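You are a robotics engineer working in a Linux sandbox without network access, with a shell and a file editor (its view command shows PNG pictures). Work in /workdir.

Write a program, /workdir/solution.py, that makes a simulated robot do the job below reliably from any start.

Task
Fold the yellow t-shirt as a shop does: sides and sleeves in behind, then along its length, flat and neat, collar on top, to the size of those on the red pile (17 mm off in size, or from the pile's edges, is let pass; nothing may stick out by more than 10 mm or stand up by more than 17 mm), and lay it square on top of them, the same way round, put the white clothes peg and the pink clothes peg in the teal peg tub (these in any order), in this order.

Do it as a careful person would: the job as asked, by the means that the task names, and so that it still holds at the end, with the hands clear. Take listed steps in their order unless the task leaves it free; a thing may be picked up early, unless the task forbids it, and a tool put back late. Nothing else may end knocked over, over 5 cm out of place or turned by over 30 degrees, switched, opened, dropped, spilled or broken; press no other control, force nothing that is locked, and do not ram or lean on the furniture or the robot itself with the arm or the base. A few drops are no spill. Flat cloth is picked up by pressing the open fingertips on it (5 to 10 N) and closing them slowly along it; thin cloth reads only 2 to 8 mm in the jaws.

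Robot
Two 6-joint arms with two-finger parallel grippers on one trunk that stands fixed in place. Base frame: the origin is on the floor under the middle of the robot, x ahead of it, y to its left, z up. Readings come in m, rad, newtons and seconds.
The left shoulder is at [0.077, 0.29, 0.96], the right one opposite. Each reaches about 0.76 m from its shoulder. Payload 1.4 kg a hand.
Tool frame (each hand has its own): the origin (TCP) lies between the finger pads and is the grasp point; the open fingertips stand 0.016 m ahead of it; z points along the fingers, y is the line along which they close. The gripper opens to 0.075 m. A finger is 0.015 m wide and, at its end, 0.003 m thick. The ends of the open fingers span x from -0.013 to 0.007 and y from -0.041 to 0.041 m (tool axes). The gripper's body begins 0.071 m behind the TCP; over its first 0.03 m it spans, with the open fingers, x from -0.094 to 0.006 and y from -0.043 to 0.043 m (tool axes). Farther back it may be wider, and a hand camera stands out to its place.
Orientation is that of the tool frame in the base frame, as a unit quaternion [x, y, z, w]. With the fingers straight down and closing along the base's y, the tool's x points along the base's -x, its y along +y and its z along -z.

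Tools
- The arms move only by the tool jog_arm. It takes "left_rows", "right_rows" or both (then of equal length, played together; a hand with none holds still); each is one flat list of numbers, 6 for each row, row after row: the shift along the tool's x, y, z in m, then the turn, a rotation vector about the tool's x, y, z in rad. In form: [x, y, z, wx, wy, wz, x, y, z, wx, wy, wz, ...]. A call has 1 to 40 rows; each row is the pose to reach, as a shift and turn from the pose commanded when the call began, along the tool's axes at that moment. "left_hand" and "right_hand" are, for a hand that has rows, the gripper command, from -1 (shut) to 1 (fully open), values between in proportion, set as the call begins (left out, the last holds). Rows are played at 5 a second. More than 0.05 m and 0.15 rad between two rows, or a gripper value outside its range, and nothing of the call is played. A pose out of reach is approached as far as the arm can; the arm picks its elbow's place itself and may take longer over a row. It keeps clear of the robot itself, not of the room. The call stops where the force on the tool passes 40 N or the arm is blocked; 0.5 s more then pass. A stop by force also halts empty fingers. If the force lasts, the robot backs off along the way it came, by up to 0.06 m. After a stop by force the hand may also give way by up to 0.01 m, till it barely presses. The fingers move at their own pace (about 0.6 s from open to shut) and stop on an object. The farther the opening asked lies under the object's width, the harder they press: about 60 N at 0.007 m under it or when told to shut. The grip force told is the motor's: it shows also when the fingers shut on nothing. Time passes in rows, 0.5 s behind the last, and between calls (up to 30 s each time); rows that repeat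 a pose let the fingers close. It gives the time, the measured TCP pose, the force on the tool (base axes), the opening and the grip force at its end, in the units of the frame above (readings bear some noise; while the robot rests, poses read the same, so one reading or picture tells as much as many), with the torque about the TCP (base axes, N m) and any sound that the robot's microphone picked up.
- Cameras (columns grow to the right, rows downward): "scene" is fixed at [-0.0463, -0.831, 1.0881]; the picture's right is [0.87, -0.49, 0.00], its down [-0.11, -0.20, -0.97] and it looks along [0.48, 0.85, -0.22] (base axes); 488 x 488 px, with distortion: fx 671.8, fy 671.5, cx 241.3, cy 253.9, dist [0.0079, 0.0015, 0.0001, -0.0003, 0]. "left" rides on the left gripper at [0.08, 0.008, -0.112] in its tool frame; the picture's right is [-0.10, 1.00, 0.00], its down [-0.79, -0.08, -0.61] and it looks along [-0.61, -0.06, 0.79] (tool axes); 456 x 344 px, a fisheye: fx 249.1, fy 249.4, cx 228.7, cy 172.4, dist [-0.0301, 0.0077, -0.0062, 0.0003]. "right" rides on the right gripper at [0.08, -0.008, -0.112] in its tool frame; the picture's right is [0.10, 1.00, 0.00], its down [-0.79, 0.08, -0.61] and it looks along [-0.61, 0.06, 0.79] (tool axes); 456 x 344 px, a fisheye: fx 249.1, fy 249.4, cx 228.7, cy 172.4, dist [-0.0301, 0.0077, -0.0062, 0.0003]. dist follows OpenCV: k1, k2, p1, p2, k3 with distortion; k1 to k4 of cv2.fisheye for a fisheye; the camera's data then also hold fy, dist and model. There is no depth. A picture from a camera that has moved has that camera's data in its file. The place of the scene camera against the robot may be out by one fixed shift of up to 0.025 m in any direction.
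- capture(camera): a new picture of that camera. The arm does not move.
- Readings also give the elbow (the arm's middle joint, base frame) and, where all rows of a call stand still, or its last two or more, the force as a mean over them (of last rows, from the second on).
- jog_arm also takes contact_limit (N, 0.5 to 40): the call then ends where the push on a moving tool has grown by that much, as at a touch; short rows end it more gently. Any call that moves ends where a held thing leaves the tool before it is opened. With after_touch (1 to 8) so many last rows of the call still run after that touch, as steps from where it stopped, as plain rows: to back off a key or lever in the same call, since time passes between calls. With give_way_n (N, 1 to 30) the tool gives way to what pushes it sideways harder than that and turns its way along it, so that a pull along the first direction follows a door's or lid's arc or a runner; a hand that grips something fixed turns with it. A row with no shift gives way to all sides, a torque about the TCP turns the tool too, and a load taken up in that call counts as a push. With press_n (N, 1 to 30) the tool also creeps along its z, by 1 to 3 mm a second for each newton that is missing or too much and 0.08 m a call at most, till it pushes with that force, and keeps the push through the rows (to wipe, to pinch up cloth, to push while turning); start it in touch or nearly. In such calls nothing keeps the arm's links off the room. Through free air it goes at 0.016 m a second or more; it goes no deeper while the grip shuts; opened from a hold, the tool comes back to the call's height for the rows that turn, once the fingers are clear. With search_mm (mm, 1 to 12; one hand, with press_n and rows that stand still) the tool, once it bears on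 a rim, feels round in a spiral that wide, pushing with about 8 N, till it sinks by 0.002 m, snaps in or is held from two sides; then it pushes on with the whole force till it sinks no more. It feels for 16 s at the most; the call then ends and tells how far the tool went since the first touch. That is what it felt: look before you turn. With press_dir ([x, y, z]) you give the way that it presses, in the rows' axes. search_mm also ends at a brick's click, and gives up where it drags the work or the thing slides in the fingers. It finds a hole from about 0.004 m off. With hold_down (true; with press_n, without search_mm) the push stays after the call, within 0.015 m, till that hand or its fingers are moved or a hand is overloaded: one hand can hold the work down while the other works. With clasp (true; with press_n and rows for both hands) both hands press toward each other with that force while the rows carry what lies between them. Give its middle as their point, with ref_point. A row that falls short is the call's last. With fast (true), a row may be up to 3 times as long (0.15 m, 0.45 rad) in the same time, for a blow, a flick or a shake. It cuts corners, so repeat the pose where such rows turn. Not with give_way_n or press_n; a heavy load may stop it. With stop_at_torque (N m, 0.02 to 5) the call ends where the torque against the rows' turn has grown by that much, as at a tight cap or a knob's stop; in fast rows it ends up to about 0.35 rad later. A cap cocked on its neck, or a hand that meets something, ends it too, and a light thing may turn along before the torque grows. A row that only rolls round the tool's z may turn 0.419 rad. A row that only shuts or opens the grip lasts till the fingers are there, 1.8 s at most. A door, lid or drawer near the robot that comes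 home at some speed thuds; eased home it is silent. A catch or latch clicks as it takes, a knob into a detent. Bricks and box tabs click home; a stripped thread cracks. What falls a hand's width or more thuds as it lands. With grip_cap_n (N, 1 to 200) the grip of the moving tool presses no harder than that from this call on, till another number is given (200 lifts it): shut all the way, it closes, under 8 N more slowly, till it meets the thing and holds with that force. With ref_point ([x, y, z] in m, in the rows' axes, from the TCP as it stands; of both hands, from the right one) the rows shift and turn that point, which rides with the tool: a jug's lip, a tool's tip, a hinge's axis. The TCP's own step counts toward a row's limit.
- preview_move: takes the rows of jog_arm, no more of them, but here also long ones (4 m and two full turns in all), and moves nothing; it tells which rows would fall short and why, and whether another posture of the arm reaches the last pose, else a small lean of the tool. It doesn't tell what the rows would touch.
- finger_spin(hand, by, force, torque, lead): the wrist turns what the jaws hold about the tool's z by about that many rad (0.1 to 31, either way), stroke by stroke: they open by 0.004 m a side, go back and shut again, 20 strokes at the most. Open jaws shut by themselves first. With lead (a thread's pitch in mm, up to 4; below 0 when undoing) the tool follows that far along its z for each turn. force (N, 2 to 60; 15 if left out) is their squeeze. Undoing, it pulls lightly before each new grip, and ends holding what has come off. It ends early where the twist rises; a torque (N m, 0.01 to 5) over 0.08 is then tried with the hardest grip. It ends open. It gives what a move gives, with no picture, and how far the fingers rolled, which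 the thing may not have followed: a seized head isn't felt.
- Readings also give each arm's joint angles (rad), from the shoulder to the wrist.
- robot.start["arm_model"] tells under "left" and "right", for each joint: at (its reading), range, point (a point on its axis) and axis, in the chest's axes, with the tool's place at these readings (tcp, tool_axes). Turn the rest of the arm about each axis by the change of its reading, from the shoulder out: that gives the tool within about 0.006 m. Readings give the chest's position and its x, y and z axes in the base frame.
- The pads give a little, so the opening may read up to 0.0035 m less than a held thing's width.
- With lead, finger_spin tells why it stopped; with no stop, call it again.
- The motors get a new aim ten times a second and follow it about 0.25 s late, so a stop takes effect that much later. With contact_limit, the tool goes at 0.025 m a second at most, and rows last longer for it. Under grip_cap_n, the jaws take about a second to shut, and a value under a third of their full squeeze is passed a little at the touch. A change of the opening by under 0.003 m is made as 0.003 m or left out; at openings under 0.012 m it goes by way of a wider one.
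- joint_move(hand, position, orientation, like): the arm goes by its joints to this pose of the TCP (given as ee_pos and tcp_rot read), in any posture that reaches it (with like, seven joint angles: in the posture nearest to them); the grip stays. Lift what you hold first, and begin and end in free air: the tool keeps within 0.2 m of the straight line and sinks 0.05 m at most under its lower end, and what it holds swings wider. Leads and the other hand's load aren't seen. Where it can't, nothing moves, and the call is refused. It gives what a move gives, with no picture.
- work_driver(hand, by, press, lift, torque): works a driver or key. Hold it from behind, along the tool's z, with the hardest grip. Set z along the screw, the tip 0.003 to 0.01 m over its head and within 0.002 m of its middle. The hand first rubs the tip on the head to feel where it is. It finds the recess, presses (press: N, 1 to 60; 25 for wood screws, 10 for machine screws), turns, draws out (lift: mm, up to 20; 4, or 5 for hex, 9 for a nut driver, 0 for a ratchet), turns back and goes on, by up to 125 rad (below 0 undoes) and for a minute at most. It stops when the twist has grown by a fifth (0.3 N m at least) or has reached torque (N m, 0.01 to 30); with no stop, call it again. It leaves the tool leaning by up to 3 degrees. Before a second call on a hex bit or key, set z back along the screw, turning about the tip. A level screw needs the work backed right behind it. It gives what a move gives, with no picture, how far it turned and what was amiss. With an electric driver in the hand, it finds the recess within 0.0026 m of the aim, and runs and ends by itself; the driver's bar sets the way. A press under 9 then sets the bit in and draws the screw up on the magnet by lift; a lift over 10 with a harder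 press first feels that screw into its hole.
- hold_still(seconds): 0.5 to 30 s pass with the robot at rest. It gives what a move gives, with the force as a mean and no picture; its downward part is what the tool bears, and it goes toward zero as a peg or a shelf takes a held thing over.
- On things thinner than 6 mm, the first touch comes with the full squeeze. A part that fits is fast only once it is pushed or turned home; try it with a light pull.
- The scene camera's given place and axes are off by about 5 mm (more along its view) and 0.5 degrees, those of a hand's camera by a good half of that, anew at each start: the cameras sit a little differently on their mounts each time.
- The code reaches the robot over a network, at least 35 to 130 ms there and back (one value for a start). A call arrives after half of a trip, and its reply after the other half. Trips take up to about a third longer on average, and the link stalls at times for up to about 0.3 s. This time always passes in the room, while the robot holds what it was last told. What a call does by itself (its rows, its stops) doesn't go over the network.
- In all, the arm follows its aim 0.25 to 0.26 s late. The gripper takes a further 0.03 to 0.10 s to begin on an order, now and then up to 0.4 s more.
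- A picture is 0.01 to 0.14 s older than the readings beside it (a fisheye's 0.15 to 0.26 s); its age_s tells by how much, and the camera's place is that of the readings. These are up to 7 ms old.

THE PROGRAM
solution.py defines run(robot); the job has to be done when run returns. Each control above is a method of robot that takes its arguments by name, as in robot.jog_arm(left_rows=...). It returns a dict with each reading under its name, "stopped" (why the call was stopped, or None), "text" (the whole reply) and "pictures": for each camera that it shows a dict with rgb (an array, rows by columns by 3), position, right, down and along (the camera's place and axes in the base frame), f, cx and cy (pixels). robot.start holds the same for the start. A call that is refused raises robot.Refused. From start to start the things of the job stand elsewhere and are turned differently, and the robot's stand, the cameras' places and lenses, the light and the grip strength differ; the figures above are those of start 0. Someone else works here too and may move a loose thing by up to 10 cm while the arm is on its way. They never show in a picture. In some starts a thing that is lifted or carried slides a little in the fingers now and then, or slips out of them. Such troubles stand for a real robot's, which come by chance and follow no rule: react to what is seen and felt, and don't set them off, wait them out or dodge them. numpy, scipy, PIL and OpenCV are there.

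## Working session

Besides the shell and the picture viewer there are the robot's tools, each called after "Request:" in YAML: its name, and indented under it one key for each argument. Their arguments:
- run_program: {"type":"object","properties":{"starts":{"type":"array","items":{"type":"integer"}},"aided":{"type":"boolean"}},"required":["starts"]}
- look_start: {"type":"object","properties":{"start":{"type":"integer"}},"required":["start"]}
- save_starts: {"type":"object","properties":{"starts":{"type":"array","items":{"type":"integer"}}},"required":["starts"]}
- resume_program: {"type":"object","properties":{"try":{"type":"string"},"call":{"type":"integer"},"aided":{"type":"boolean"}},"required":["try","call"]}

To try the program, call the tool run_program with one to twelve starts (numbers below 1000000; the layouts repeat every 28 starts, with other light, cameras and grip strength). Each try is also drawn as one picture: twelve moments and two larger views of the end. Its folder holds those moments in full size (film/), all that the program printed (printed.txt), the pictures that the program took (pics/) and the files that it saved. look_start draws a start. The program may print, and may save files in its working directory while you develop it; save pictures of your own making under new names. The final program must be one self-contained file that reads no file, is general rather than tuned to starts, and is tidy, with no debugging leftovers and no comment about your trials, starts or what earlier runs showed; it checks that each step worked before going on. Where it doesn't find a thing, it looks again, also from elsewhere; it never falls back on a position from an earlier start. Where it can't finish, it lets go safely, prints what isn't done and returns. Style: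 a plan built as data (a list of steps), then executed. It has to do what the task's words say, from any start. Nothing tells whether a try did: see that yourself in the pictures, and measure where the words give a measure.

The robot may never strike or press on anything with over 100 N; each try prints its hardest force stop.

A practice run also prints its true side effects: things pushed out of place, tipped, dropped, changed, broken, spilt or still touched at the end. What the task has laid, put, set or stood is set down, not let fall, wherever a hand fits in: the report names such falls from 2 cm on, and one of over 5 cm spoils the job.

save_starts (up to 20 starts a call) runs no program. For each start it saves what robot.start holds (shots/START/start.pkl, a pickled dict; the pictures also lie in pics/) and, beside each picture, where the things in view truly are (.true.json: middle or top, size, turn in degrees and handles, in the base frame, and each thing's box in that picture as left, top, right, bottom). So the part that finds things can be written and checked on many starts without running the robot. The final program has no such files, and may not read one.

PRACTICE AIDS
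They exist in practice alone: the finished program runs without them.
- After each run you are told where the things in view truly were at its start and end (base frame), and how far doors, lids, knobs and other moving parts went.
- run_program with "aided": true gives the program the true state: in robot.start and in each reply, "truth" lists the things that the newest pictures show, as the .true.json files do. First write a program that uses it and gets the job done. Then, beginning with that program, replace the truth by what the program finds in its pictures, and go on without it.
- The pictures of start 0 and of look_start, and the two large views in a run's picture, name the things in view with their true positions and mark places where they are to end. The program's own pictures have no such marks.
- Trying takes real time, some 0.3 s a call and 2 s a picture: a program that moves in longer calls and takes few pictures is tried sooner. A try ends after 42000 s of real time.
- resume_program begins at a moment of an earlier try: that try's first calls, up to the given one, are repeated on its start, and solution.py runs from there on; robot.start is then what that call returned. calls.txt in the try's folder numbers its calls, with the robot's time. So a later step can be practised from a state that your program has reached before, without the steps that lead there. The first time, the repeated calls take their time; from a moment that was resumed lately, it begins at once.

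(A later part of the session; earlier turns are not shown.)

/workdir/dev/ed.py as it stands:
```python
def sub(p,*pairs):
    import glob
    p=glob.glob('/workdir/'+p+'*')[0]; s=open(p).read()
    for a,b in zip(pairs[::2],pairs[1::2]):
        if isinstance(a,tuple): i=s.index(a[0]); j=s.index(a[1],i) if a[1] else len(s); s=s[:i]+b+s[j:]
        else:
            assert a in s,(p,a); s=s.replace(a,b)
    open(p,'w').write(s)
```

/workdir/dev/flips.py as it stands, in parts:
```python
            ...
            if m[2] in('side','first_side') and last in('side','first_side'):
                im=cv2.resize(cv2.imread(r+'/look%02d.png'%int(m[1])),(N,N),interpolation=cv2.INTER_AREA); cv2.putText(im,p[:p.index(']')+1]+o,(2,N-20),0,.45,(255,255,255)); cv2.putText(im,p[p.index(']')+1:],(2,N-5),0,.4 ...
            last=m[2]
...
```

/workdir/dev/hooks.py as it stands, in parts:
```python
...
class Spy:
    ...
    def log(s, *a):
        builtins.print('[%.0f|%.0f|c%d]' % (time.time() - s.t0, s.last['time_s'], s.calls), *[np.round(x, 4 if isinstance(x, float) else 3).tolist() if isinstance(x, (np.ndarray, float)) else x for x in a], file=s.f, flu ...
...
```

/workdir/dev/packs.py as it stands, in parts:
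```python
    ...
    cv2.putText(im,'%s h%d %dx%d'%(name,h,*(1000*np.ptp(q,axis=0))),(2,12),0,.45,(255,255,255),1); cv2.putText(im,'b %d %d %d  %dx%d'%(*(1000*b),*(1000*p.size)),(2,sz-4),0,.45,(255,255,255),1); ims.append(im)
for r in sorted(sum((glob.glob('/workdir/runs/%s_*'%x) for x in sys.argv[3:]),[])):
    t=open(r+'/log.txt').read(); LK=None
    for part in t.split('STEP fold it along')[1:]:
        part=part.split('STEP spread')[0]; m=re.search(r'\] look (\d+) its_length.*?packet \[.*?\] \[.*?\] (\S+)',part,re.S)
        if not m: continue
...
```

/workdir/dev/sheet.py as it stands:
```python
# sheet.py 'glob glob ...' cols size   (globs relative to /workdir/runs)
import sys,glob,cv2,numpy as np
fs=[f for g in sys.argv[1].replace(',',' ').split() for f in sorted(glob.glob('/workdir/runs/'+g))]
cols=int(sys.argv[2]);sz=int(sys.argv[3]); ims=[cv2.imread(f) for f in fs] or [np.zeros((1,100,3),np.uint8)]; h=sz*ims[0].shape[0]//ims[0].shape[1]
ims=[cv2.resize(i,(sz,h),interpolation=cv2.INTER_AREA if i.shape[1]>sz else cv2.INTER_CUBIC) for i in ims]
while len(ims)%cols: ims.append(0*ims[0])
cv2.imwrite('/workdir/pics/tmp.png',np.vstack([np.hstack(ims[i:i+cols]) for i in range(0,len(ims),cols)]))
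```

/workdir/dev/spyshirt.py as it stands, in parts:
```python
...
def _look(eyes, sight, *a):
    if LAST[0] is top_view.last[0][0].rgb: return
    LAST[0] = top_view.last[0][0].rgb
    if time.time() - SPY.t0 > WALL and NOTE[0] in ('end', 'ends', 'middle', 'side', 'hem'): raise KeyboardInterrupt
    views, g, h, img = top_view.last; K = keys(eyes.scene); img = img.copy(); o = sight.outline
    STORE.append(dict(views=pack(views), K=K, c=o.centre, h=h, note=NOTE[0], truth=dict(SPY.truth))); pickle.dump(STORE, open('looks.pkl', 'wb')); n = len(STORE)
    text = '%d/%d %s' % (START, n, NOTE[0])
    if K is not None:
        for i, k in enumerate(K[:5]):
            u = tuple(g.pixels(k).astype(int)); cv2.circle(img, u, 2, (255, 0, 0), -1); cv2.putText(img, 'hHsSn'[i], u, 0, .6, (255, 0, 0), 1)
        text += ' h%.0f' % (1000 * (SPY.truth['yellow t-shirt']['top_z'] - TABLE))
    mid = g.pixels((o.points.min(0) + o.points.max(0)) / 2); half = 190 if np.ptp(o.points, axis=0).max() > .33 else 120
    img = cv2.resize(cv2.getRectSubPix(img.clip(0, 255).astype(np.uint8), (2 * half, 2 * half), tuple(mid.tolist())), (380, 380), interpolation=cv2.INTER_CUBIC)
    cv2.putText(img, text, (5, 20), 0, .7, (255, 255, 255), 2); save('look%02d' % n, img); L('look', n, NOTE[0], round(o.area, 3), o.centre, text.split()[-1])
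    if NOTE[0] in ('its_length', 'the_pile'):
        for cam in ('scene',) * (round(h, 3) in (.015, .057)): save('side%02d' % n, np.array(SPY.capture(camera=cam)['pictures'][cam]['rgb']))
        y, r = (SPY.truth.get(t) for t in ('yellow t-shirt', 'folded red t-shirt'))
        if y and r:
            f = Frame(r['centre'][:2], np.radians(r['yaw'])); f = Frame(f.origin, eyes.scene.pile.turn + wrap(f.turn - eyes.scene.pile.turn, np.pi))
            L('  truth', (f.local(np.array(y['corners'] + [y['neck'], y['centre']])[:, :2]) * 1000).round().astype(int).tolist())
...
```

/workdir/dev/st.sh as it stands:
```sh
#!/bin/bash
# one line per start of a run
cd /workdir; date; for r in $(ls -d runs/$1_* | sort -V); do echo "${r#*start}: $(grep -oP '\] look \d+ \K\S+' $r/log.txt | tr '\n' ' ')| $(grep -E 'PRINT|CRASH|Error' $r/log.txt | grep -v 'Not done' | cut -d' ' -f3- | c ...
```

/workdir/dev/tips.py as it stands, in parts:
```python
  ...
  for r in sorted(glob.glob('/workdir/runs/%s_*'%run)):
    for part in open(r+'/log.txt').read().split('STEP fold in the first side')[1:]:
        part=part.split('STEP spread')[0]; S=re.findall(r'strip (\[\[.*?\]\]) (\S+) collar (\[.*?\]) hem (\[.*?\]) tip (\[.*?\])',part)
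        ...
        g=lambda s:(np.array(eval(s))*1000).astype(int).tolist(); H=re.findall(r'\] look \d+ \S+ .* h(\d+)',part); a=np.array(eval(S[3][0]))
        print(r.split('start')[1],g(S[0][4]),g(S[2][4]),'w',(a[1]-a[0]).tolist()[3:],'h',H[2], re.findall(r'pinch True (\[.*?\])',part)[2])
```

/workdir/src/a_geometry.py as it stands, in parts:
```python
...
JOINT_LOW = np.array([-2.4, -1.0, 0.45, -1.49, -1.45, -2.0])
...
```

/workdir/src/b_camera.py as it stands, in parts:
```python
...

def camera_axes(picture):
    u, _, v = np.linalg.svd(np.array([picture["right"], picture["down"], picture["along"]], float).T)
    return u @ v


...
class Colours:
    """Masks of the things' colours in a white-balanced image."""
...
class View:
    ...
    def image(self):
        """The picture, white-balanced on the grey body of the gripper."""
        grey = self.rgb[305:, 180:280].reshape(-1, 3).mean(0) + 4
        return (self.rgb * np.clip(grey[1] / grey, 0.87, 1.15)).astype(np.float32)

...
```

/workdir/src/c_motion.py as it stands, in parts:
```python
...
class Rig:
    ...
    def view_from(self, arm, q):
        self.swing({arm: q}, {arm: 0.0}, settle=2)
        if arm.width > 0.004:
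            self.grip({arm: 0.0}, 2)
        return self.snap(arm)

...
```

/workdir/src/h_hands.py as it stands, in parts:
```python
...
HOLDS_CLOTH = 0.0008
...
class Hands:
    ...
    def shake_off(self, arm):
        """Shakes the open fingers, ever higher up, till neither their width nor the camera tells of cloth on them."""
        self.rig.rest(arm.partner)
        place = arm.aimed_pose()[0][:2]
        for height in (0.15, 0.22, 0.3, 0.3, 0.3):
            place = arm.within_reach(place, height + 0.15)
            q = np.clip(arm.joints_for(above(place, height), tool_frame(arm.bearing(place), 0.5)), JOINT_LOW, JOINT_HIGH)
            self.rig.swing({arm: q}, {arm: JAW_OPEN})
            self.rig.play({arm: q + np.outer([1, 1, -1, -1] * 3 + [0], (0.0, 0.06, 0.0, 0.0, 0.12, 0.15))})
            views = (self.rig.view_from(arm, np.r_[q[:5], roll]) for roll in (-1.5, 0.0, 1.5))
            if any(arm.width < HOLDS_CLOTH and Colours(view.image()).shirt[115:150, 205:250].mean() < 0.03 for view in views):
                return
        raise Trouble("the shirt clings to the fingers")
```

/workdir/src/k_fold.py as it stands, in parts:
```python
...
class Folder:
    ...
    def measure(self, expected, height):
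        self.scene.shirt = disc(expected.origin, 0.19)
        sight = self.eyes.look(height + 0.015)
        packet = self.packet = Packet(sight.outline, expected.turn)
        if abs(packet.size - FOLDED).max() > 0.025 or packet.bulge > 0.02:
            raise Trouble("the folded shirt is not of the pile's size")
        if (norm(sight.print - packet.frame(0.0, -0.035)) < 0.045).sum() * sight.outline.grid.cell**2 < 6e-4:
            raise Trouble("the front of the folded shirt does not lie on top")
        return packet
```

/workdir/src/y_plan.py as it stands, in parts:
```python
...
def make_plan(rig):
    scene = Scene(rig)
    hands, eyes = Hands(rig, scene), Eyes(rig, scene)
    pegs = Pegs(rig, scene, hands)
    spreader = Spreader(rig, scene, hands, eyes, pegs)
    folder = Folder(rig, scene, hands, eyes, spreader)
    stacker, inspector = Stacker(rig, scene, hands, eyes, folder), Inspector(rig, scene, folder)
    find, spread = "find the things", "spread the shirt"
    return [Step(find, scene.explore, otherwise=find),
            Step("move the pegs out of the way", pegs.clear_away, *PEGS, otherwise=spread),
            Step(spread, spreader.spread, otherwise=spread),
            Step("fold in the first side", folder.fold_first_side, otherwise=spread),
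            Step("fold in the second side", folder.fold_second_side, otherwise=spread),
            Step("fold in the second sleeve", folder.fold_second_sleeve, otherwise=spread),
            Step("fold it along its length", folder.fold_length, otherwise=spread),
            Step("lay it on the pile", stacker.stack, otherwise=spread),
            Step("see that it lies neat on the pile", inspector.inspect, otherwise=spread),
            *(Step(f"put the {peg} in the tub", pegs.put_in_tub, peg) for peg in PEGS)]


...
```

Request:
run_program:
  starts: [196,197,198,199,200,201,202,203,207,208,210,211]
  aided: true

```text
start 196: the program ran to its end; ended at 953 s after 550 calls; force stops 0; side effects: none; picture: runs/052_start196/film.png
truly, at the start (base frame, m): yellow t-shirt middle [0.548, 0.274, 0.766], its own corners (two of the hem, then the upper outer ends) [[0.567, 0.274, 0.741], [0.516, 0.317, 0.741], [0.483, 0.343, 0.745], [0.635, 0.227, 0.741]], the middle of its top edge [0.51, 0.382, 0.741], 24% lying open; white clothes peg middle [0.462, 0.08, 0.748], turned -107.0 degrees; teal peg tub top [0.381, -0.233, 0.744], turned -80.0 degrees; pink clothes peg middle [0.395, -0.083, 0.748], turned -4.0 degrees; teal peg tub middle [0.381, -0.233, 0.76], turned -80.0 degrees; folded red t-shirt middle [0.592, -0.113, 0.771], turned -83.0 degrees; folded red t-shirt middle [0.592, -0.105, 0.75], turned -86.0 degrees
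truly, at the end (base frame, m): yellow t-shirt middle [0.433, 0.11, 0.759], its own corners (two of the hem, then the upper outer ends) [[0.544, 0.178, 0.756], [0.51, 0.102, 0.759], [0.44, 0.086, 0.762], [0.489, 0.243, 0.744]], the middle of its top edge [0.487, 0.174, 0.77], 27% lying open; white clothes peg middle [0.623, -0.273, 0.748], turned 151.0 degrees; teal peg tub top [0.381, -0.233, 0.744], turned -80.0 degrees; pink clothes peg middle [0.526, -0.281, 0.748], turned 40.0 degrees; teal peg tub middle [0.381, -0.233, 0.76], turned -80.0 degrees
truly, parts that move: top dark chest of drawers dark drawer slides from 0 (shut) to 313 (open) mm: 0 at the start, 0 to 0 on the way, 0 at the end

start 197: the program ran to its end; ended at 910 s after 530 calls; force stops 0; side effects: none; picture: runs/052_start197/film.png
truly, at the start (base frame, m): yellow t-shirt middle [0.54, 0.334, 0.766], its own corners (two of the hem, then the upper outer ends) [[0.558, 0.327, 0.741], [0.524, 0.385, 0.741], [0.503, 0.421, 0.745], [0.606, 0.26, 0.741]], the middle of its top edge [0.541, 0.449, 0.741], 24% lying open; white clothes peg middle [0.339, 0.044, 0.748], turned 112.0 degrees; teal peg tub top [0.341, -0.218, 0.744], turned -83.0 degrees; pink clothes peg middle [0.394, -0.064, 0.748], turned 43.0 degrees; teal peg tub middle [0.341, -0.218, 0.76], turned -83.0 degrees
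truly, at the end (base frame, m): yellow t-shirt middle [0.408, 0.147, 0.754], its own corners (two of the hem, then the upper outer ends) [[0.457, 0.292, 0.742], [0.57, 0.294, 0.742], [0.332, 0.232, 0.742], [0.329, 0.13, 0.746]], the middle of its top edge [0.266, 0.062, 0.744], 41% lying open; white clothes peg middle [0.45, -0.216, 0.748], turned 129.0 degrees; teal peg tub top [0.341, -0.218, 0.744], turned -83.0 degrees; pink clothes peg middle [0.539, -0.238, 0.748], turned -48.0 degrees; folded red t-shirt middle [0.611, -0.092, 0.771], turned -105.0 degrees; folded red t-shirt middle [0.609, -0.089, 0.75], turned -108.0 degrees; teal peg tub middle [0.341, -0.218, 0.76], turned -83.0 degrees
truly, parts that move: top dark chest of drawers dark drawer slides from 0 (shut) to 313 (open) mm: 0 at the start, 0 to 0 on the way, 0 at the end

start 198: the program ran to its end; ended at 848 s after 523 calls; force stops 0; side effects: none; picture: runs/052_start198/film.png
truly, at the start (base frame, m): yellow t-shirt middle [0.373, 0.488, 0.766], its own corners (two of the hem, then the upper outer ends) [[0.387, 0.5, 0.741], [0.321, 0.497, 0.741], [0.278, 0.494, 0.745], [0.469, 0.513, 0.741]], the middle of its top edge [0.271, 0.54, 0.741], 24% lying open; white clothes peg middle [0.396, 0.236, 0.748], turned -72.0 degrees; teal peg tub top [0.566, -0.006, 0.744], turned -62.0 degrees; pink clothes peg middle [0.519, 0.107, 0.748], turned -178.0 degrees
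truly, at the end (base frame, m): yellow t-shirt middle [0.463, 0.366, 0.745], its own corners (two of the hem, then the upper outer ends) [[0.355, 0.593, 0.748], [0.193, 0.345, 0.751], [0.462, 0.15, 0.746], [0.624, 0.484, 0.741]], the middle of its top edge [0.625, 0.268, 0.767], 92% lying open; white clothes peg middle [0.475, 0.04, 0.748], turned -80.0 degrees; teal peg tub top [0.566, -0.006, 0.744], turned -62.0 degrees; pink clothes peg middle [0.526, 0.097, 0.748], turned -106.0 degrees; folded red t-shirt middle [0.707, 0.22, 0.771], turned -47.0 degrees; folded red t-shirt middle [0.705, 0.22, 0.75], turned -49.0 degrees; teal peg tub middle [0.566, -0.006, 0.76], turned -62.0 degrees

start 199: the program ran to its end; ended at 907 s after 537 calls; force stops 0; side effects: none; picture: runs/052_start199/film.png
truly, at the start (base frame, m): yellow t-shirt middle [0.596, 0.038, 0.766], its own corners (two of the hem, then the upper outer ends) [[0.612, 0.028, 0.741], [0.588, 0.091, 0.741], [0.572, 0.13, 0.745], [0.649, -0.045, 0.741]], the middle of its top edge [0.614, 0.151, 0.741], 24% lying open; white clothes peg middle [0.333, -0.132, 0.748], turned 33.0 degrees; teal peg tub top [0.374, -0.352, 0.744], turned -104.0 degrees; pink clothes peg middle [0.379, -0.244, 0.748], turned 145.0 degrees; teal peg tub middle [0.374, -0.352, 0.76], turned -104.0 degrees; folded red t-shirt middle [0.599, -0.29, 0.771], turned -81.0 degrees; folded red t-shirt middle [0.598, -0.281, 0.75], turned -84.0 degrees
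truly, at the end (base frame, m): yellow t-shirt middle [0.502, 0.178, 0.744], its own corners (two of the hem, then the upper outer ends) [[0.293, 0.351, 0.753], [0.593, 0.432, 0.749], [0.708, 0.143, 0.744], [0.336, 0.059, 0.741]], the middle of its top edge [0.547, -0.014, 0.743], 95% lying open; white clothes peg middle [0.45, -0.44, 0.748], turned 19.0 degrees; teal peg tub top [0.374, -0.352, 0.744], turned -104.0 degrees; pink clothes peg middle [0.601, -0.44, 0.748], turned 147.0 degrees; folded red t-shirt middle [0.599, -0.29, 0.771], turned -81.0 degrees; folded red t-shirt middle [0.598, -0.281, 0.75], turned -84.0 degrees; teal peg tub middle [0.374, -0.352, 0.76], turned -104.0 degrees
truly, parts that move: top dark chest of drawers dark drawer slides from 0 (shut) to 313 (open) mm: 0 at the start, 0 to 0 on the way, 0 at the end

start 200: the program ran to its end; ended at 994 s after 619 calls; force stops 0; side effects: none; picture: runs/052_start200/film.png
truly, at the start (base frame, m): yellow t-shirt middle [0.471, 0.214, 0.766], its own corners (two of the hem, then the upper outer ends) [[0.49, 0.211, 0.741], [0.446, 0.262, 0.741], [0.418, 0.293, 0.745], [0.549, 0.154, 0.741]], the middle of its top edge [0.45, 0.328, 0.741], 24% lying open; white clothes peg middle [0.412, 0.062, 0.748], turned -171.0 degrees; teal peg tub top [0.358, -0.208, 0.744], turned -90.0 degrees; pink clothes peg middle [0.349, -0.091, 0.748], turned -65.0 degrees; teal peg tub middle [0.358, -0.208, 0.76], turned -90.0 degrees; folded red t-shirt middle [0.608, -0.126, 0.771], turned -90.0 degrees; folded red t-shirt middle [0.606, -0.123, 0.75], turned -93.0 degrees
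truly, at the end (base frame, m): yellow t-shirt middle [0.451, 0.192, 0.757], its own corners (two of the hem, then the upper outer ends) [[0.565, 0.085, 0.753], [0.415, 0.013, 0.753], [0.547, 0.134, 0.755], [0.442, 0.252, 0.762]], the middle of its top edge [0.504, 0.248, 0.762], 31% lying open; white clothes peg middle [0.446, -0.246, 0.748], turned 163.0 degrees; teal peg tub top [0.358, -0.208, 0.744], turned -90.0 degrees; pink clothes peg middle [0.442, -0.176, 0.748], turned -52.0 degrees; folded red t-shirt middle [0.607, -0.126, 0.771], turned -90.0 degrees; folded red t-shirt middle [0.606, -0.123, 0.75], turned -93.0 degrees
truly, parts that move: top dark chest of drawers dark drawer slides from 0 (shut) to 313 (open) mm: 0 at the start, 0 to 0 on the way, 0 at the end

start 201: the program ran to its end; ended at 929 s after 549 calls; force stops 0; side effects: none; picture: runs/052_start201/film.png
truly, at the start (base frame, m): yellow t-shirt middle [0.381, 0.432, 0.766], its own corners (two of the hem, then the upper outer ends) [[0.4, 0.437, 0.741], [0.339, 0.465, 0.741], [0.3, 0.481, 0.745], [0.478, 0.411, 0.741]], the middle of its top edge [0.315, 0.526, 0.741], 24% lying open; white clothes peg middle [0.443, 0.189, 0.748], turned 49.0 degrees; teal peg tub top [0.614, 0.092, 0.744], turned -63.0 degrees; pink clothes peg middle [0.523, 0.15, 0.748], turned 42.0 degrees; teal peg tub middle [0.614, 0.092, 0.76], turned -63.0 degrees
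truly, at the end (base frame, m): yellow t-shirt middle [0.371, 0.301, 0.759], its own corners (two of the hem, then the upper outer ends) [[0.321, 0.365, 0.741], [0.262, 0.469, 0.752], [0.344, 0.45, 0.768], [0.404, 0.263, 0.744]], the middle of its top edge [0.373, 0.257, 0.753], 27% lying open; white clothes peg middle [0.53, 0.063, 0.748], turned -17.0 degrees; teal peg tub top [0.614, 0.092, 0.744], turned -63.0 degrees; pink clothes peg middle [0.592, -0.008, 0.748], turned -52.0 degrees; folded red t-shirt middle [0.712, 0.317, 0.771], turned -36.0 degrees; folded red t-shirt middle [0.705, 0.323, 0.75], turned -38.0 degrees

start 202: the program ran to its end; ended at 1064 s after 644 calls; force stops 0; side effects: none; picture: runs/052_start202/film.png
truly, at the start (base frame, m): yellow t-shirt middle [0.684, 0.153, 0.766], its own corners (two of the hem, then the upper outer ends) [[0.701, 0.146, 0.741], [0.67, 0.205, 0.741], [0.649, 0.242, 0.745], [0.746, 0.077, 0.741]], the middle of its top edge [0.688, 0.268, 0.741], 24% lying open; white clothes peg middle [0.435, -0.135, 0.748], turned -66.0 degrees; teal peg tub top [0.437, -0.352, 0.744], turned -99.0 degrees; pink clothes peg middle [0.424, -0.228, 0.748], turned 3.0 degrees; teal peg tub middle [0.437, -0.352, 0.76], turned -99.0 degrees
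truly, at the end (base frame, m): yellow t-shirt middle [0.667, -0.281, 0.795], its own corners (two of the hem, then the upper outer ends) [[0.728, -0.285, 0.789], [0.708, -0.315, 0.795], [0.689, -0.255, 0.789], [0.72, -0.347, 0.792]], the middle of its top edge [0.759, -0.363, 0.783], 30% lying open; white clothes peg middle [0.452, -0.363, 0.752], turned -97.0 degrees; teal peg tub top [0.437, -0.352, 0.744], turned -99.0 degrees; pink clothes peg middle [0.426, -0.356, 0.752], turned -97.0 degrees; teal peg tub middle [0.437, -0.352, 0.76], turned -99.0 degrees
truly, parts that move: top dark chest of drawers dark drawer slides from 0 (shut) to 313 (open) mm: 0 at the start, 0 to 0 on the way, 0 at the end

start 203: the program ran to its end; ended at 794 s after 476 calls; force stops 0; side effects: none; picture: runs/052_start203/film.png
truly, at the start (base frame, m): yellow t-shirt middle [0.452, 0.19, 0.766], its own corners (two of the hem, then the upper outer ends) [[0.468, 0.18, 0.741], [0.448, 0.244, 0.741], [0.436, 0.284, 0.745], [0.499, 0.104, 0.741]], the middle of its top edge [0.479, 0.302, 0.741], 24% lying open; white clothes peg middle [0.316, -0.075, 0.748], turned -134.0 degrees; teal peg tub top [0.362, -0.295, 0.744], turned -178.0 degrees; pink clothes peg middle [0.343, -0.173, 0.748], turned -145.0 degrees; teal peg tub middle [0.362, -0.295, 0.76], turned -178.0 degrees; folded red t-shirt middle [0.583, -0.134, 0.771], turned -107.0 degrees; folded red t-shirt middle [0.582, -0.13, 0.75], turned -109.0 degrees
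truly, at the end (base frame, m): yellow t-shirt middle [0.491, 0.268, 0.759], its own corners (two of the hem, then the upper outer ends) [[0.524, 0.328, 0.766], [0.607, 0.436, 0.748], [0.438, 0.19, 0.761], [0.404, 0.218, 0.741]], the middle of its top edge [0.503, 0.104, 0.748], 36% lying open; white clothes peg middle [0.546, -0.316, 0.748], turned -146.0 degrees; teal peg tub top [0.362, -0.295, 0.744], turned -178.0 degrees; pink clothes peg middle [0.343, -0.173, 0.748], turned -145.0 degrees; folded red t-shirt middle [0.583, -0.134, 0.771], turned -107.0 degrees; folded red t-shirt middle [0.582, -0.13, 0.75], turned -109.0 degrees; teal peg tub middle [0.362, -0.295, 0.76], turned -178.0 degrees
truly, parts that move: top dark chest of drawers dark drawer slides from 0 (shut) to 313 (open) mm: 0 at the start, 0 to 0 on the way, 0 at the end

start 207: the program ran to its end; ended at 813 s after 504 calls; force stops 0; side effects: none; picture: runs/052_start207/film.png
truly, at the start (base frame, m): yellow t-shirt middle [0.405, 0.173, 0.766], its own corners (two of the hem, then the upper outer ends) [[0.424, 0.173, 0.741], [0.371, 0.213, 0.741], [0.337, 0.238, 0.745], [0.495, 0.13, 0.741]], the middle of its top edge [0.36, 0.278, 0.741], 24% lying open; white clothes peg middle [0.467, -0.072, 0.748], turned -18.0 degrees; teal peg tub top [0.609, -0.262, 0.744], turned -37.0 degrees; pink clothes peg middle [0.514, -0.182, 0.748], turned 21.0 degrees; teal peg tub middle [0.609, -0.262, 0.76], turned -37.0 degrees
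truly, at the end (base frame, m): yellow t-shirt middle [0.446, 0.322, 0.754], its own corners (two of the hem, then the upper outer ends) [[0.452, 0.557, 0.742], [0.321, 0.433, 0.743], [0.394, 0.173, 0.741], [0.336, 0.272, 0.745]], the middle of its top edge [0.542, 0.148, 0.75], 48% lying open; white clothes peg middle [0.64, -0.147, 0.748], turned 4.0 degrees; teal peg tub top [0.609, -0.262, 0.744], turned -37.0 degrees; pink clothes peg middle [0.514, -0.182, 0.748], turned 21.0 degrees

start 208: the program ran to its end; ended at 842 s after 498 calls; force stops 0; side effects: none; picture: runs/052_start208/film.png
truly, at the start (base frame, m): yellow t-shirt middle [0.492, 0.261, 0.766], its own corners (two of the hem, then the upper outer ends) [[0.511, 0.261, 0.741], [0.46, 0.304, 0.741], [0.427, 0.33, 0.745], [0.579, 0.214, 0.741]], the middle of its top edge [0.453, 0.369, 0.741], 24% lying open; white clothes peg middle [0.396, 0.067, 0.748], turned 21.0 degrees; teal peg tub top [0.37, -0.201, 0.744], turned -126.0 degrees; pink clothes peg middle [0.365, -0.018, 0.748], turned -23.0 degrees; teal peg tub middle [0.37, -0.201, 0.76], turned -126.0 degrees
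truly, at the end (base frame, m): yellow t-shirt middle [0.54, 0.271, 0.753], its own corners (two of the hem, then the upper outer ends) [[0.595, 0.484, 0.744], [0.577, 0.333, 0.766], [0.695, 0.125, 0.741], [0.344, 0.304, 0.744]], the middle of its top edge [0.485, 0.132, 0.744], 53% lying open; white clothes peg middle [0.582, -0.213, 0.748], turned 42.0 degrees; teal peg tub top [0.37, -0.201, 0.744], turned -126.0 degrees; pink clothes peg middle [0.488, -0.219, 0.748], turned 26.0 degrees; folded red t-shirt middle [0.626, -0.048, 0.771], turned -96.0 degrees; folded red t-shirt middle [0.624, -0.05, 0.75], turned -99.0 degrees
truly, parts that move: top dark chest of drawers dark drawer slides from 0 (shut) to 313 (open) mm: 0 at the start, 0 to 0 on the way, 0 at the end

start 210: the program ran to its end; ended at 824 s after 492 calls; force stops 0; side effects: none; picture: runs/052_start210/film.png
truly, at the start (base frame, m): yellow t-shirt middle [0.422, 0.18, 0.766], its own corners (two of the hem, then the upper outer ends) [[0.44, 0.183, 0.741], [0.381, 0.214, 0.741], [0.344, 0.233, 0.745], [0.517, 0.152, 0.741]], the middle of its top edge [0.361, 0.277, 0.741], 24% lying open; white clothes peg middle [0.463, -0.109, 0.748], turned -86.0 degrees; teal peg tub top [0.626, -0.247, 0.744], turned -52.0 degrees; pink clothes peg middle [0.522, -0.187, 0.748], turned 41.0 degrees; folded red t-shirt middle [0.628, 0.047, 0.771], turned -14.0 degrees; folded red t-shirt middle [0.626, 0.043, 0.75], turned -17.0 degrees
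truly, at the end (base frame, m): yellow t-shirt middle [0.378, 0.288, 0.751], its own corners (two of the hem, then the upper outer ends) [[0.452, 0.264, 0.77], [0.337, 0.02, 0.749], [0.425, 0.32, 0.75], [0.466, 0.463, 0.747]], the middle of its top edge [0.348, 0.454, 0.754], 50% lying open; white clothes peg middle [0.599, -0.129, 0.748], turned -8.0 degrees; teal peg tub top [0.626, -0.247, 0.744], turned -52.0 degrees; pink clothes peg middle [0.522, -0.187, 0.748], turned 41.0 degrees; folded red t-shirt middle [0.628, 0.046, 0.771], turned -13.0 degrees; folded red t-shirt middle [0.626, 0.042, 0.75], turned -17.0 degrees

start 211: the program ran to its end; ended at 839 s after 526 calls; force stops 0; side effects: none; picture: runs/052_start211/film.png
truly, at the start (base frame, m): yellow t-shirt middle [0.419, 0.421, 0.766], its own corners (two of the hem, then the upper outer ends) [[0.437, 0.424, 0.741], [0.38, 0.457, 0.741], [0.343, 0.478, 0.745], [0.512, 0.389, 0.741]], the middle of its top edge [0.362, 0.521, 0.741], 24% lying open; white clothes peg middle [0.438, 0.174, 0.748], turned 68.0 degrees; teal peg tub top [0.584, 0.007, 0.744], turned -32.0 degrees; pink clothes peg middle [0.527, 0.086, 0.748], turned 32.0 degrees; folded red t-shirt middle [0.621, 0.283, 0.771], turned -68.0 degrees; folded red t-shirt middle [0.613, 0.288, 0.75], turned -71.0 degrees
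truly, at the end (base frame, m): yellow t-shirt middle [0.263, 0.662, 0.765], its own corners (two of the hem, then the upper outer ends) [[0.372, 0.697, 0.747], [0.351, 0.665, 0.767], [0.32, 0.6, 0.741], [0.347, 0.599, 0.743]], the middle of its top edge [0.273, 0.616, 0.752], 23% lying open; white clothes peg middle [0.635, 0.117, 0.748], turned -26.0 degrees; teal peg tub top [0.584, 0.007, 0.744], turned -32.0 degrees; pink clothes peg middle [0.527, 0.086, 0.748], turned 32.0 degrees
```

Request:
resume_program:
  try: "050_start177"
  call: 375
  aided: true

```text
start 177: the program ran to its end; ended at 637 s after 66 calls; force stops 0; side effects: none; picture: runs/053_start177/film.png
truly, at the start (base frame, m): yellow t-shirt middle [0.552, 0.088, 0.766], its own corners (two of the hem, then the upper outer ends) [[0.565, 0.075, 0.741], [0.556, 0.141, 0.741], [0.549, 0.183, 0.745], [0.585, -0.005, 0.741]], the middle of its top edge [0.595, 0.195, 0.741], 24% lying open; white clothes peg middle [0.383, -0.105, 0.748], turned 130.0 degrees; teal peg tub top [0.412, -0.34, 0.744], turned -101.0 degrees; pink clothes peg middle [0.362, -0.227, 0.748], turned 34.0 degrees; teal peg tub middle [0.412, -0.34, 0.76], turned -101.0 degrees; folded red t-shirt middle [0.614, -0.169, 0.771], turned -86.0 degrees; folded red t-shirt middle [0.615, -0.164, 0.75], turned -89.0 degrees
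truly, at the end (base frame, m): yellow t-shirt middle [0.379, 0.176, 0.765], its own corners (two of the hem, then the upper outer ends) [[0.51, 0.114, 0.758], [0.439, 0.009, 0.757], [0.466, 0.207, 0.754], [0.372, 0.262, 0.741]], the middle of its top edge [0.397, 0.279, 0.742], 29% lying open; white clothes peg middle [0.583, -0.351, 0.748], turned 149.0 degrees; teal peg tub top [0.412, -0.34, 0.744], turned -101.0 degrees; pink clothes peg middle [0.362, -0.227, 0.748], turned 34.0 degrees; brass oil cup middle [0.37, 0.625, 0.758], turned 180.0 degrees
```

```bash
cd /workdir; cat runs/053_start177/log.txt | cut -c1-200 | tail -n 24; ls -l --time-style=full-iso runs/053_start177/log.txt runs/053_start177/s01.png runs/052_start202/log.txt | cut -c30-; bash dev/st.sh 052 | sed 's/second_sleeve/S/g; s/the_pile/P/g; s/first_side/F/g; s/its_length/L/g; s/the_shirt/T/g; s/the folded shirt//g; s/see that it lies neat on the pile/G/g; s/fold in the first side/1/g; s/fold it along its length/L/g' | cut -c1-420; grep -E 'RESULT|MOVED|!!' runs/052_*/log.txt | cut -c15-190
```

```text
[197|593|c22] shot [0.0, 0.0]
[217|600|c27] shot [0.0, 0.0]
[219|602|c30] shot [0.0, 0.0]
[222|604|c33] shot [0.0, 0.0]
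[228|611|c38] shot [0.0, 0.0]
[231|613|c41] shot [0.0, 0.0]
[234|615|c44] shot [0.0, 0.0]
[240|622|c49] shot [0.0, 0.0]
[243|624|c52] shot [0.0, 0.0]
[246|626|c55] shot [0.0, 0.0]
[253|633|c60] shot [0.0, 0.0]
[255|635|c63] shot [0.0, 0.0]
[258|637|c66] shot [0.0, 0.0]
[258|637|c66] Traceback (most recent call last):
  File "solution.py", line 2309, in run
    try: hands.shake_off(rig.right)
         ~~~~~~~~~~~~~~~^^^^^^^^^^^
  File "solution.py", line 2281, in shake_off
    def shake_off(s, a): L('  !! CLING', mm([a])); _so(s, a); L('  free')
                                                   ~~~^^^^^^
  File "solution.py", line 1330, in shake_off
    raise Trouble("the shirt clings to the fingers")
<run_path>.Trouble: the shirt clings to the fingers

85 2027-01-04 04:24:58.935075031 +0000 runs/052_start202/log.txt
33 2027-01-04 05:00:11.965426156 +0000 runs/053_start177/log.txt
52 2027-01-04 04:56:19.417416348 +0000 runs/053_start177/s01.png
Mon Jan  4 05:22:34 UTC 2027
196: T end ends hem side side side side end ends hem side F side F end ends hem side F S S L T | 1: the shirt lies twisted;1: the first side is not folded neatly;1: the shirt lies twisted;lay it on the pile:  could not be drawn onto the pile;wall; stops 0 [3706|953|c550]
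197: T end ends hem side side F S S L end end ends end ends hem side side end end end ends end | L:  is not of the pile's size;1: the shirt lies twisted;wall; stops 0 [3724|910|c530]
198: T end ends hem end end end end ends side F S S L P P P P middle end ends end ends end ends | G:  is not of the pile's size;wall; stops 0 [3763|848|c523]
199: T end ends hem side side F S S L P P P P middle end ends end ends side side F end ends end ends | G:  has a part that stands up;1: the shirt lies twisted;wall; stops 0 [3685|907|c537]
200: T end ends hem side side F S S L P P P P middle end ends end ends ends end ends hem side F F S S L P P P P | G:  DEV;1: the fingers did not get hold of the shirt;G:  is not of the pile's size;wall; stops 1 [4441|994|c619]
201: T end ends hem end end ends end ends hem end ends end ends ends end ends side end ends side F end ends end | 1: the shirt lies twisted;1: the shirt lies twisted;wall; stops 3 [3768|929|c548]
202: T end ends hem end ends end ends side side F side F S S L P P P P middle end ends ends side F S S L P P P P | 1: the first side is not folded neatly;G:  has a part that sticks out;Done.; stops 0 [4565|1064|c644]
203: T end ends hem side side F S S L P P P P middle end end end end end ends side side F | G:  DEV;1: the shirt lies twisted;wall; stops 0 [3653|793|c476]
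207: T end end ends end ends side side F S S L P P P P middle end ends end ends side side side end | G:  lies off the pile's edges;1: the shirt lies twisted;wall; stops 0 [3609|813|c504]
208: T end ends hem side side F S S L P P P P middle end ends side end ends side end end | G:  lies off the pile's edges;wall; stops 1 [3670|842|c498]
210: T end end ends end ends side side F end ends end ends end ends side F S S L P P P P middle | 1: the shirt lies twisted;G:  is not of the pile's size;wall; stops 0 [3737|824|c492]
211: T end ends side F end ends ends ends end end ends end end end end ends ends side side F end end ends side | 1: the shirt lies twisted;1: the fingers did not get hold of the shirt;1: the shirt lies twisted;wall; stops 1 [3631|839|c526]
198/log.txt:[2332|600|c391]   RESULT [198, 229] [216, 243] [-4, 4] 0.035 rclf [3, 12, 26, 2] b 15 h 45 39 share 1.62
199/log.txt:[1686|492|c319]   RESULT [196, 232] [201, 237] [-4, -3] 0.039 rclf [0, 1, 12, 6] b 4 h 40 33 share 0.91
200/log.txt:[42|46|c43]    !! jog_arm ['left hand out of reach, approached as far as the arm can: row 5 (row 5: joint 4 at its end (1 is at the shoulder); short by 0.01 m and 0
200/log.txt:[1728|484|c324]   RESULT [176, 225] [186, 232] [-9, -5] -0.001 rclf [-12, -4, 8, 7] b 5 h 32 31 share 0.74
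200/log.txt:[4172|965|c603]   RESULT [176, 239] [190, 247] [-3, -6] -0.023 rclf [-8, 4, 8, 14] b 14 h 32 37 share 1.21
201/log.txt:[1392|431|c279]    !! jog_arm ["right hand out of reach, approached as far as the arm can: row 2 (row 2: the arm would meet the robot's body; short by 0.004 m and 0
201/log.txt:[3551|882|c522]    !! jog_arm ["stopped in row 8 (left hand): the arm was blocked (arm near the robot's body); the commanded pose is now the measured one"] [-1.2, -
201/log.txt:[3553|884|c524]    !! jog_arm ['left hand out of reach, approached as far as the arm can: row 1 (row 1: joint 4 at its end (1 is at the shoulder); short by 0.007 m 
202/log.txt:[2545|659|c402]    MOVED folded red t-shirt [0.695, -0.281, 0.771] [0.691, -0.286, 0.771]
202/log.txt:[2595|663|c405]    MOVED folded red t-shirt [0.691, -0.286, 0.771] [0.677, -0.288, 0.771]
202/log.txt:[2668|688|c422]   RESULT [181, 229] [202, 232] [9, 3] -0.033 rclf [8, 4, 4, 0] b 17 h 37 41 share 1.55
202/log.txt:[4517|1006|c600]   RESULT [186, 232] [196, 240] [3, -1] -0.039 rclf [4, 5, 1, 7] b 7 h 34 40 share 0.64
203/log.txt:[1838|457|c298]   RESULT [189, 224] [193, 228] [1, -4] 0.048 rclf [4, -6, 4, 2] b 2 h 36 35 share 0.65
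207/log.txt:[2025|517|c341]   RESULT [198, 229] [204, 233] [-5, -4] 0.055 rclf [5, -3, 17, 7] b 5 h 31 34 share 0.97
208/log.txt:[1849|506|c322]    !! jog_arm ['left hand out of reach, approached as far as the arm can: row 2 (row 2: the arm would meet the other arm; short by 0.039 m and 0.105
208/log.txt:[1861|521|c334]   RESULT [178, 230] [194, 235] [-7, 5] 0.073 rclf [-3, 7, 22, -2] b 13 h 45 42 share 1.32
210/log.txt:[3316|769|c461]   RESULT [200, 214] [206, 217] [4, 1] 0.037 rclf [13, -5, 7, -7] b 4 h 42 39 share 1.01
211/log.txt:[636|233|c176]    !! jog_arm ['stopped in row 4 (right hand): the held thing left the tool; the commanded pose is now the measured one'] [-1.0, 0.1, -0.3] [-0.34, 0
211/log.txt:[2927|717|c453]    MOVED folded red t-shirt [0.618, 0.277, 0.766] [0.615, 0.284, 0.771]
```

```bash
cd /workdir && f=$(ls runs/053_start177/pics/*right.png | head -n 12 | sed 's#runs/##' | tr '\n' ' '); python3 dev/sheet.py "$f 053_start177/s0[1369].png" 4 380
```

```text
(no output)
```

View /workdir/pics/tmp.png

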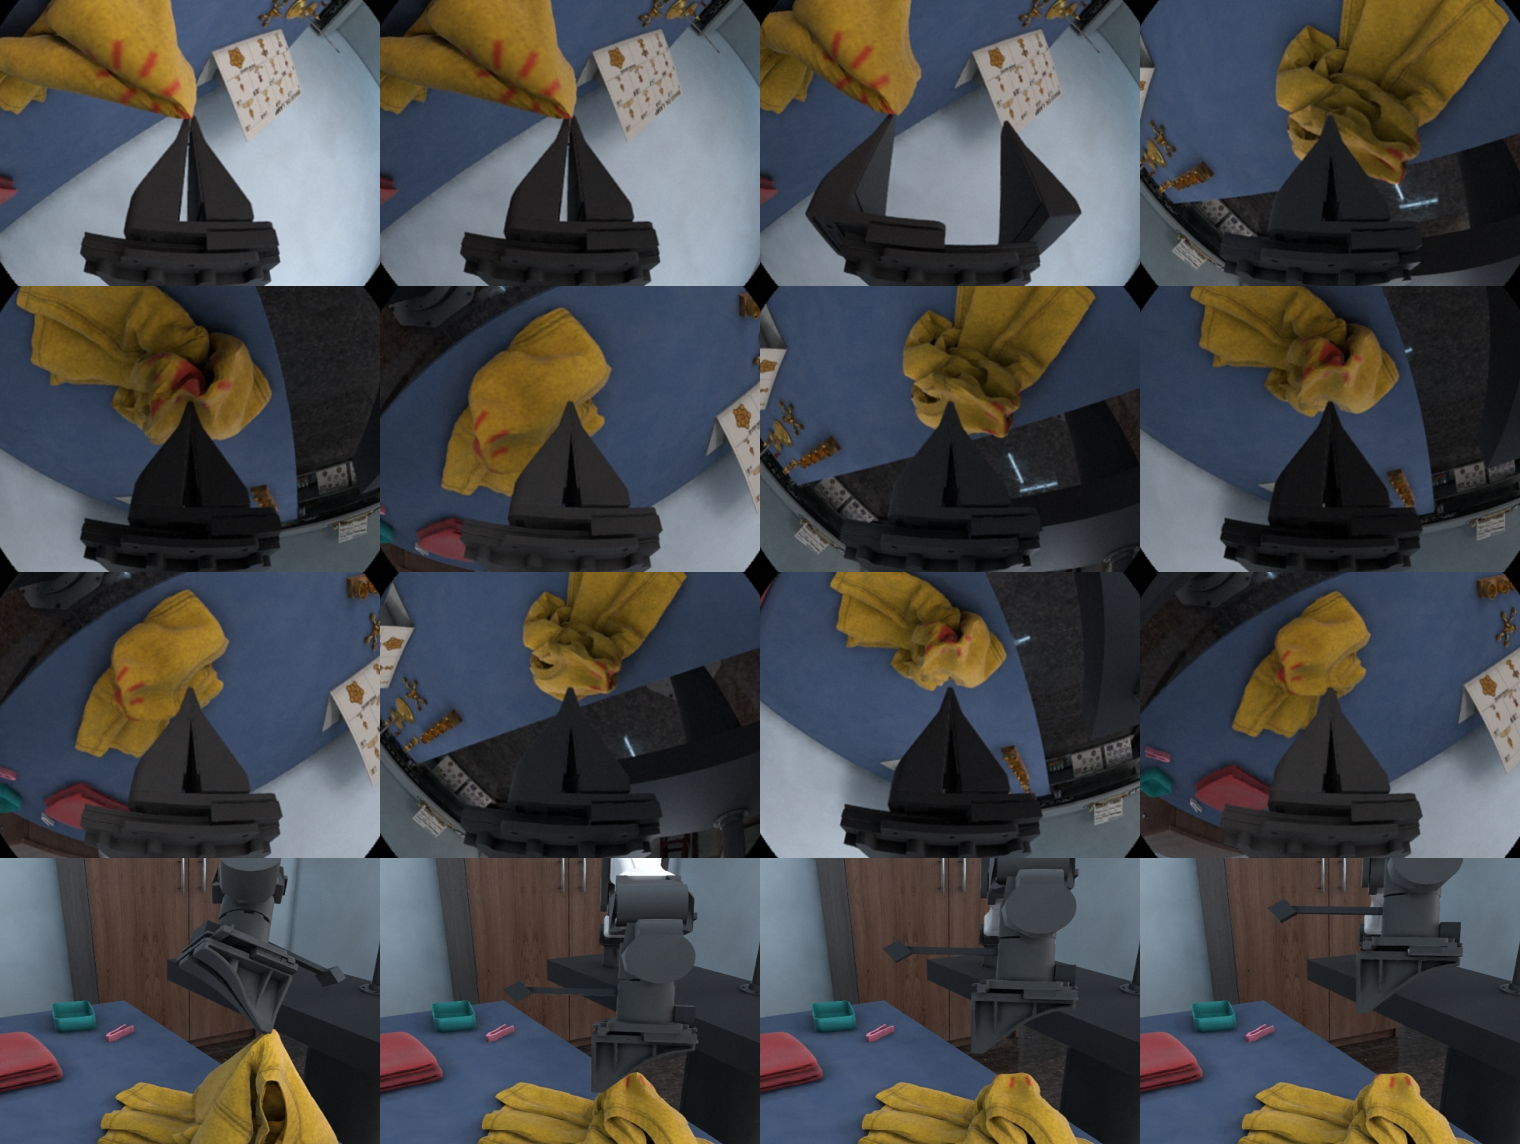

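```bash
cd /workdir && head -n 3 runs/053_start177/log.txt; python3 - <<'P'
exec(open('dev/ed.py').read())
sub('src/h','''            views = (self.rig.view_from(arm, np.r_[q[:5], roll]) for roll in (-1.5, 0.0, 1.5))
            if any(arm.width < HOLDS_CLOTH and Colours(view.image()).shirt[115:150, 205:250].mean() < 0.03 for view in views):
''','''            view = self.rig.view_from(arm, np.maximum(q - (0, 0, 0, 1.0, 0, 0), JOINT_LOW))
            if arm.width < HOLDS_CLOTH and Colours(view.image()).shirt[AT_FINGERTIPS].mean() < 0.03:
''')
sub('src/b','\n\ndef camera_axes','AT_FINGERTIPS = np.s_[120:175, 195:260]\n\n\ndef camera_axes')
P
cat > dev/first.py <<'P'
# first.py size cols regex RUNS: the looks before and after each first fold whose outcome matches
import sys,glob,re,cv2,numpy as np
sz,cols=int(sys.argv[1]),int(sys.argv[2]); ims=[]
for r in sorted(sum((glob.glob('/workdir/runs/%s_*'%x) for x in sys.argv[4:]),[])):
    parts=open(r+'/log.txt').read().split('STEP fold in the first side')
    for i,p in enumerate(parts[1:]):
        pre=''.join(parts[:i+1]); p=p.split('STEP')[0]; o=re.search(r'PRINT (.*)',p); o=o[1] if o else 'ok'
        if not re.search(sys.argv[3],o): continue
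        n=int(re.findall(r'\] look (\d+) ',pre)[-1]); w=re.findall(r'pinch True (\[.*?\])',pre)[-3:]+re.findall(r'pinch True (\[.*?\])',p)
        for j,k in enumerate((n-2,n-1,n,n+1)):
            im=cv2.resize(cv2.imread(r+'/look%02d.png'%k),(sz,sz),interpolation=cv2.INTER_AREA) if j<3 or ' look ' in p else np.zeros((sz,sz,3),np.uint8)
            if j<len(w): cv2.putText(im,w[j],(3,sz-5),0,.45,(255,255,255),1)
            ims.append(im)
while len(ims)%cols: ims.append(0*ims[0])
cv2.imwrite('/workdir/pics/tmp.png',np.vstack([np.hstack(ims[i:i+cols]) for i in range(0,len(ims),cols)]))
P
python3 dev/first.py 250 8 twisted 052
```

```text
[25|579|c7] shot [0.0, 0.8]
[47|580|c10] shot [0.0, 74.8]
[47|580|c10]   !! CLING [74.8]
```

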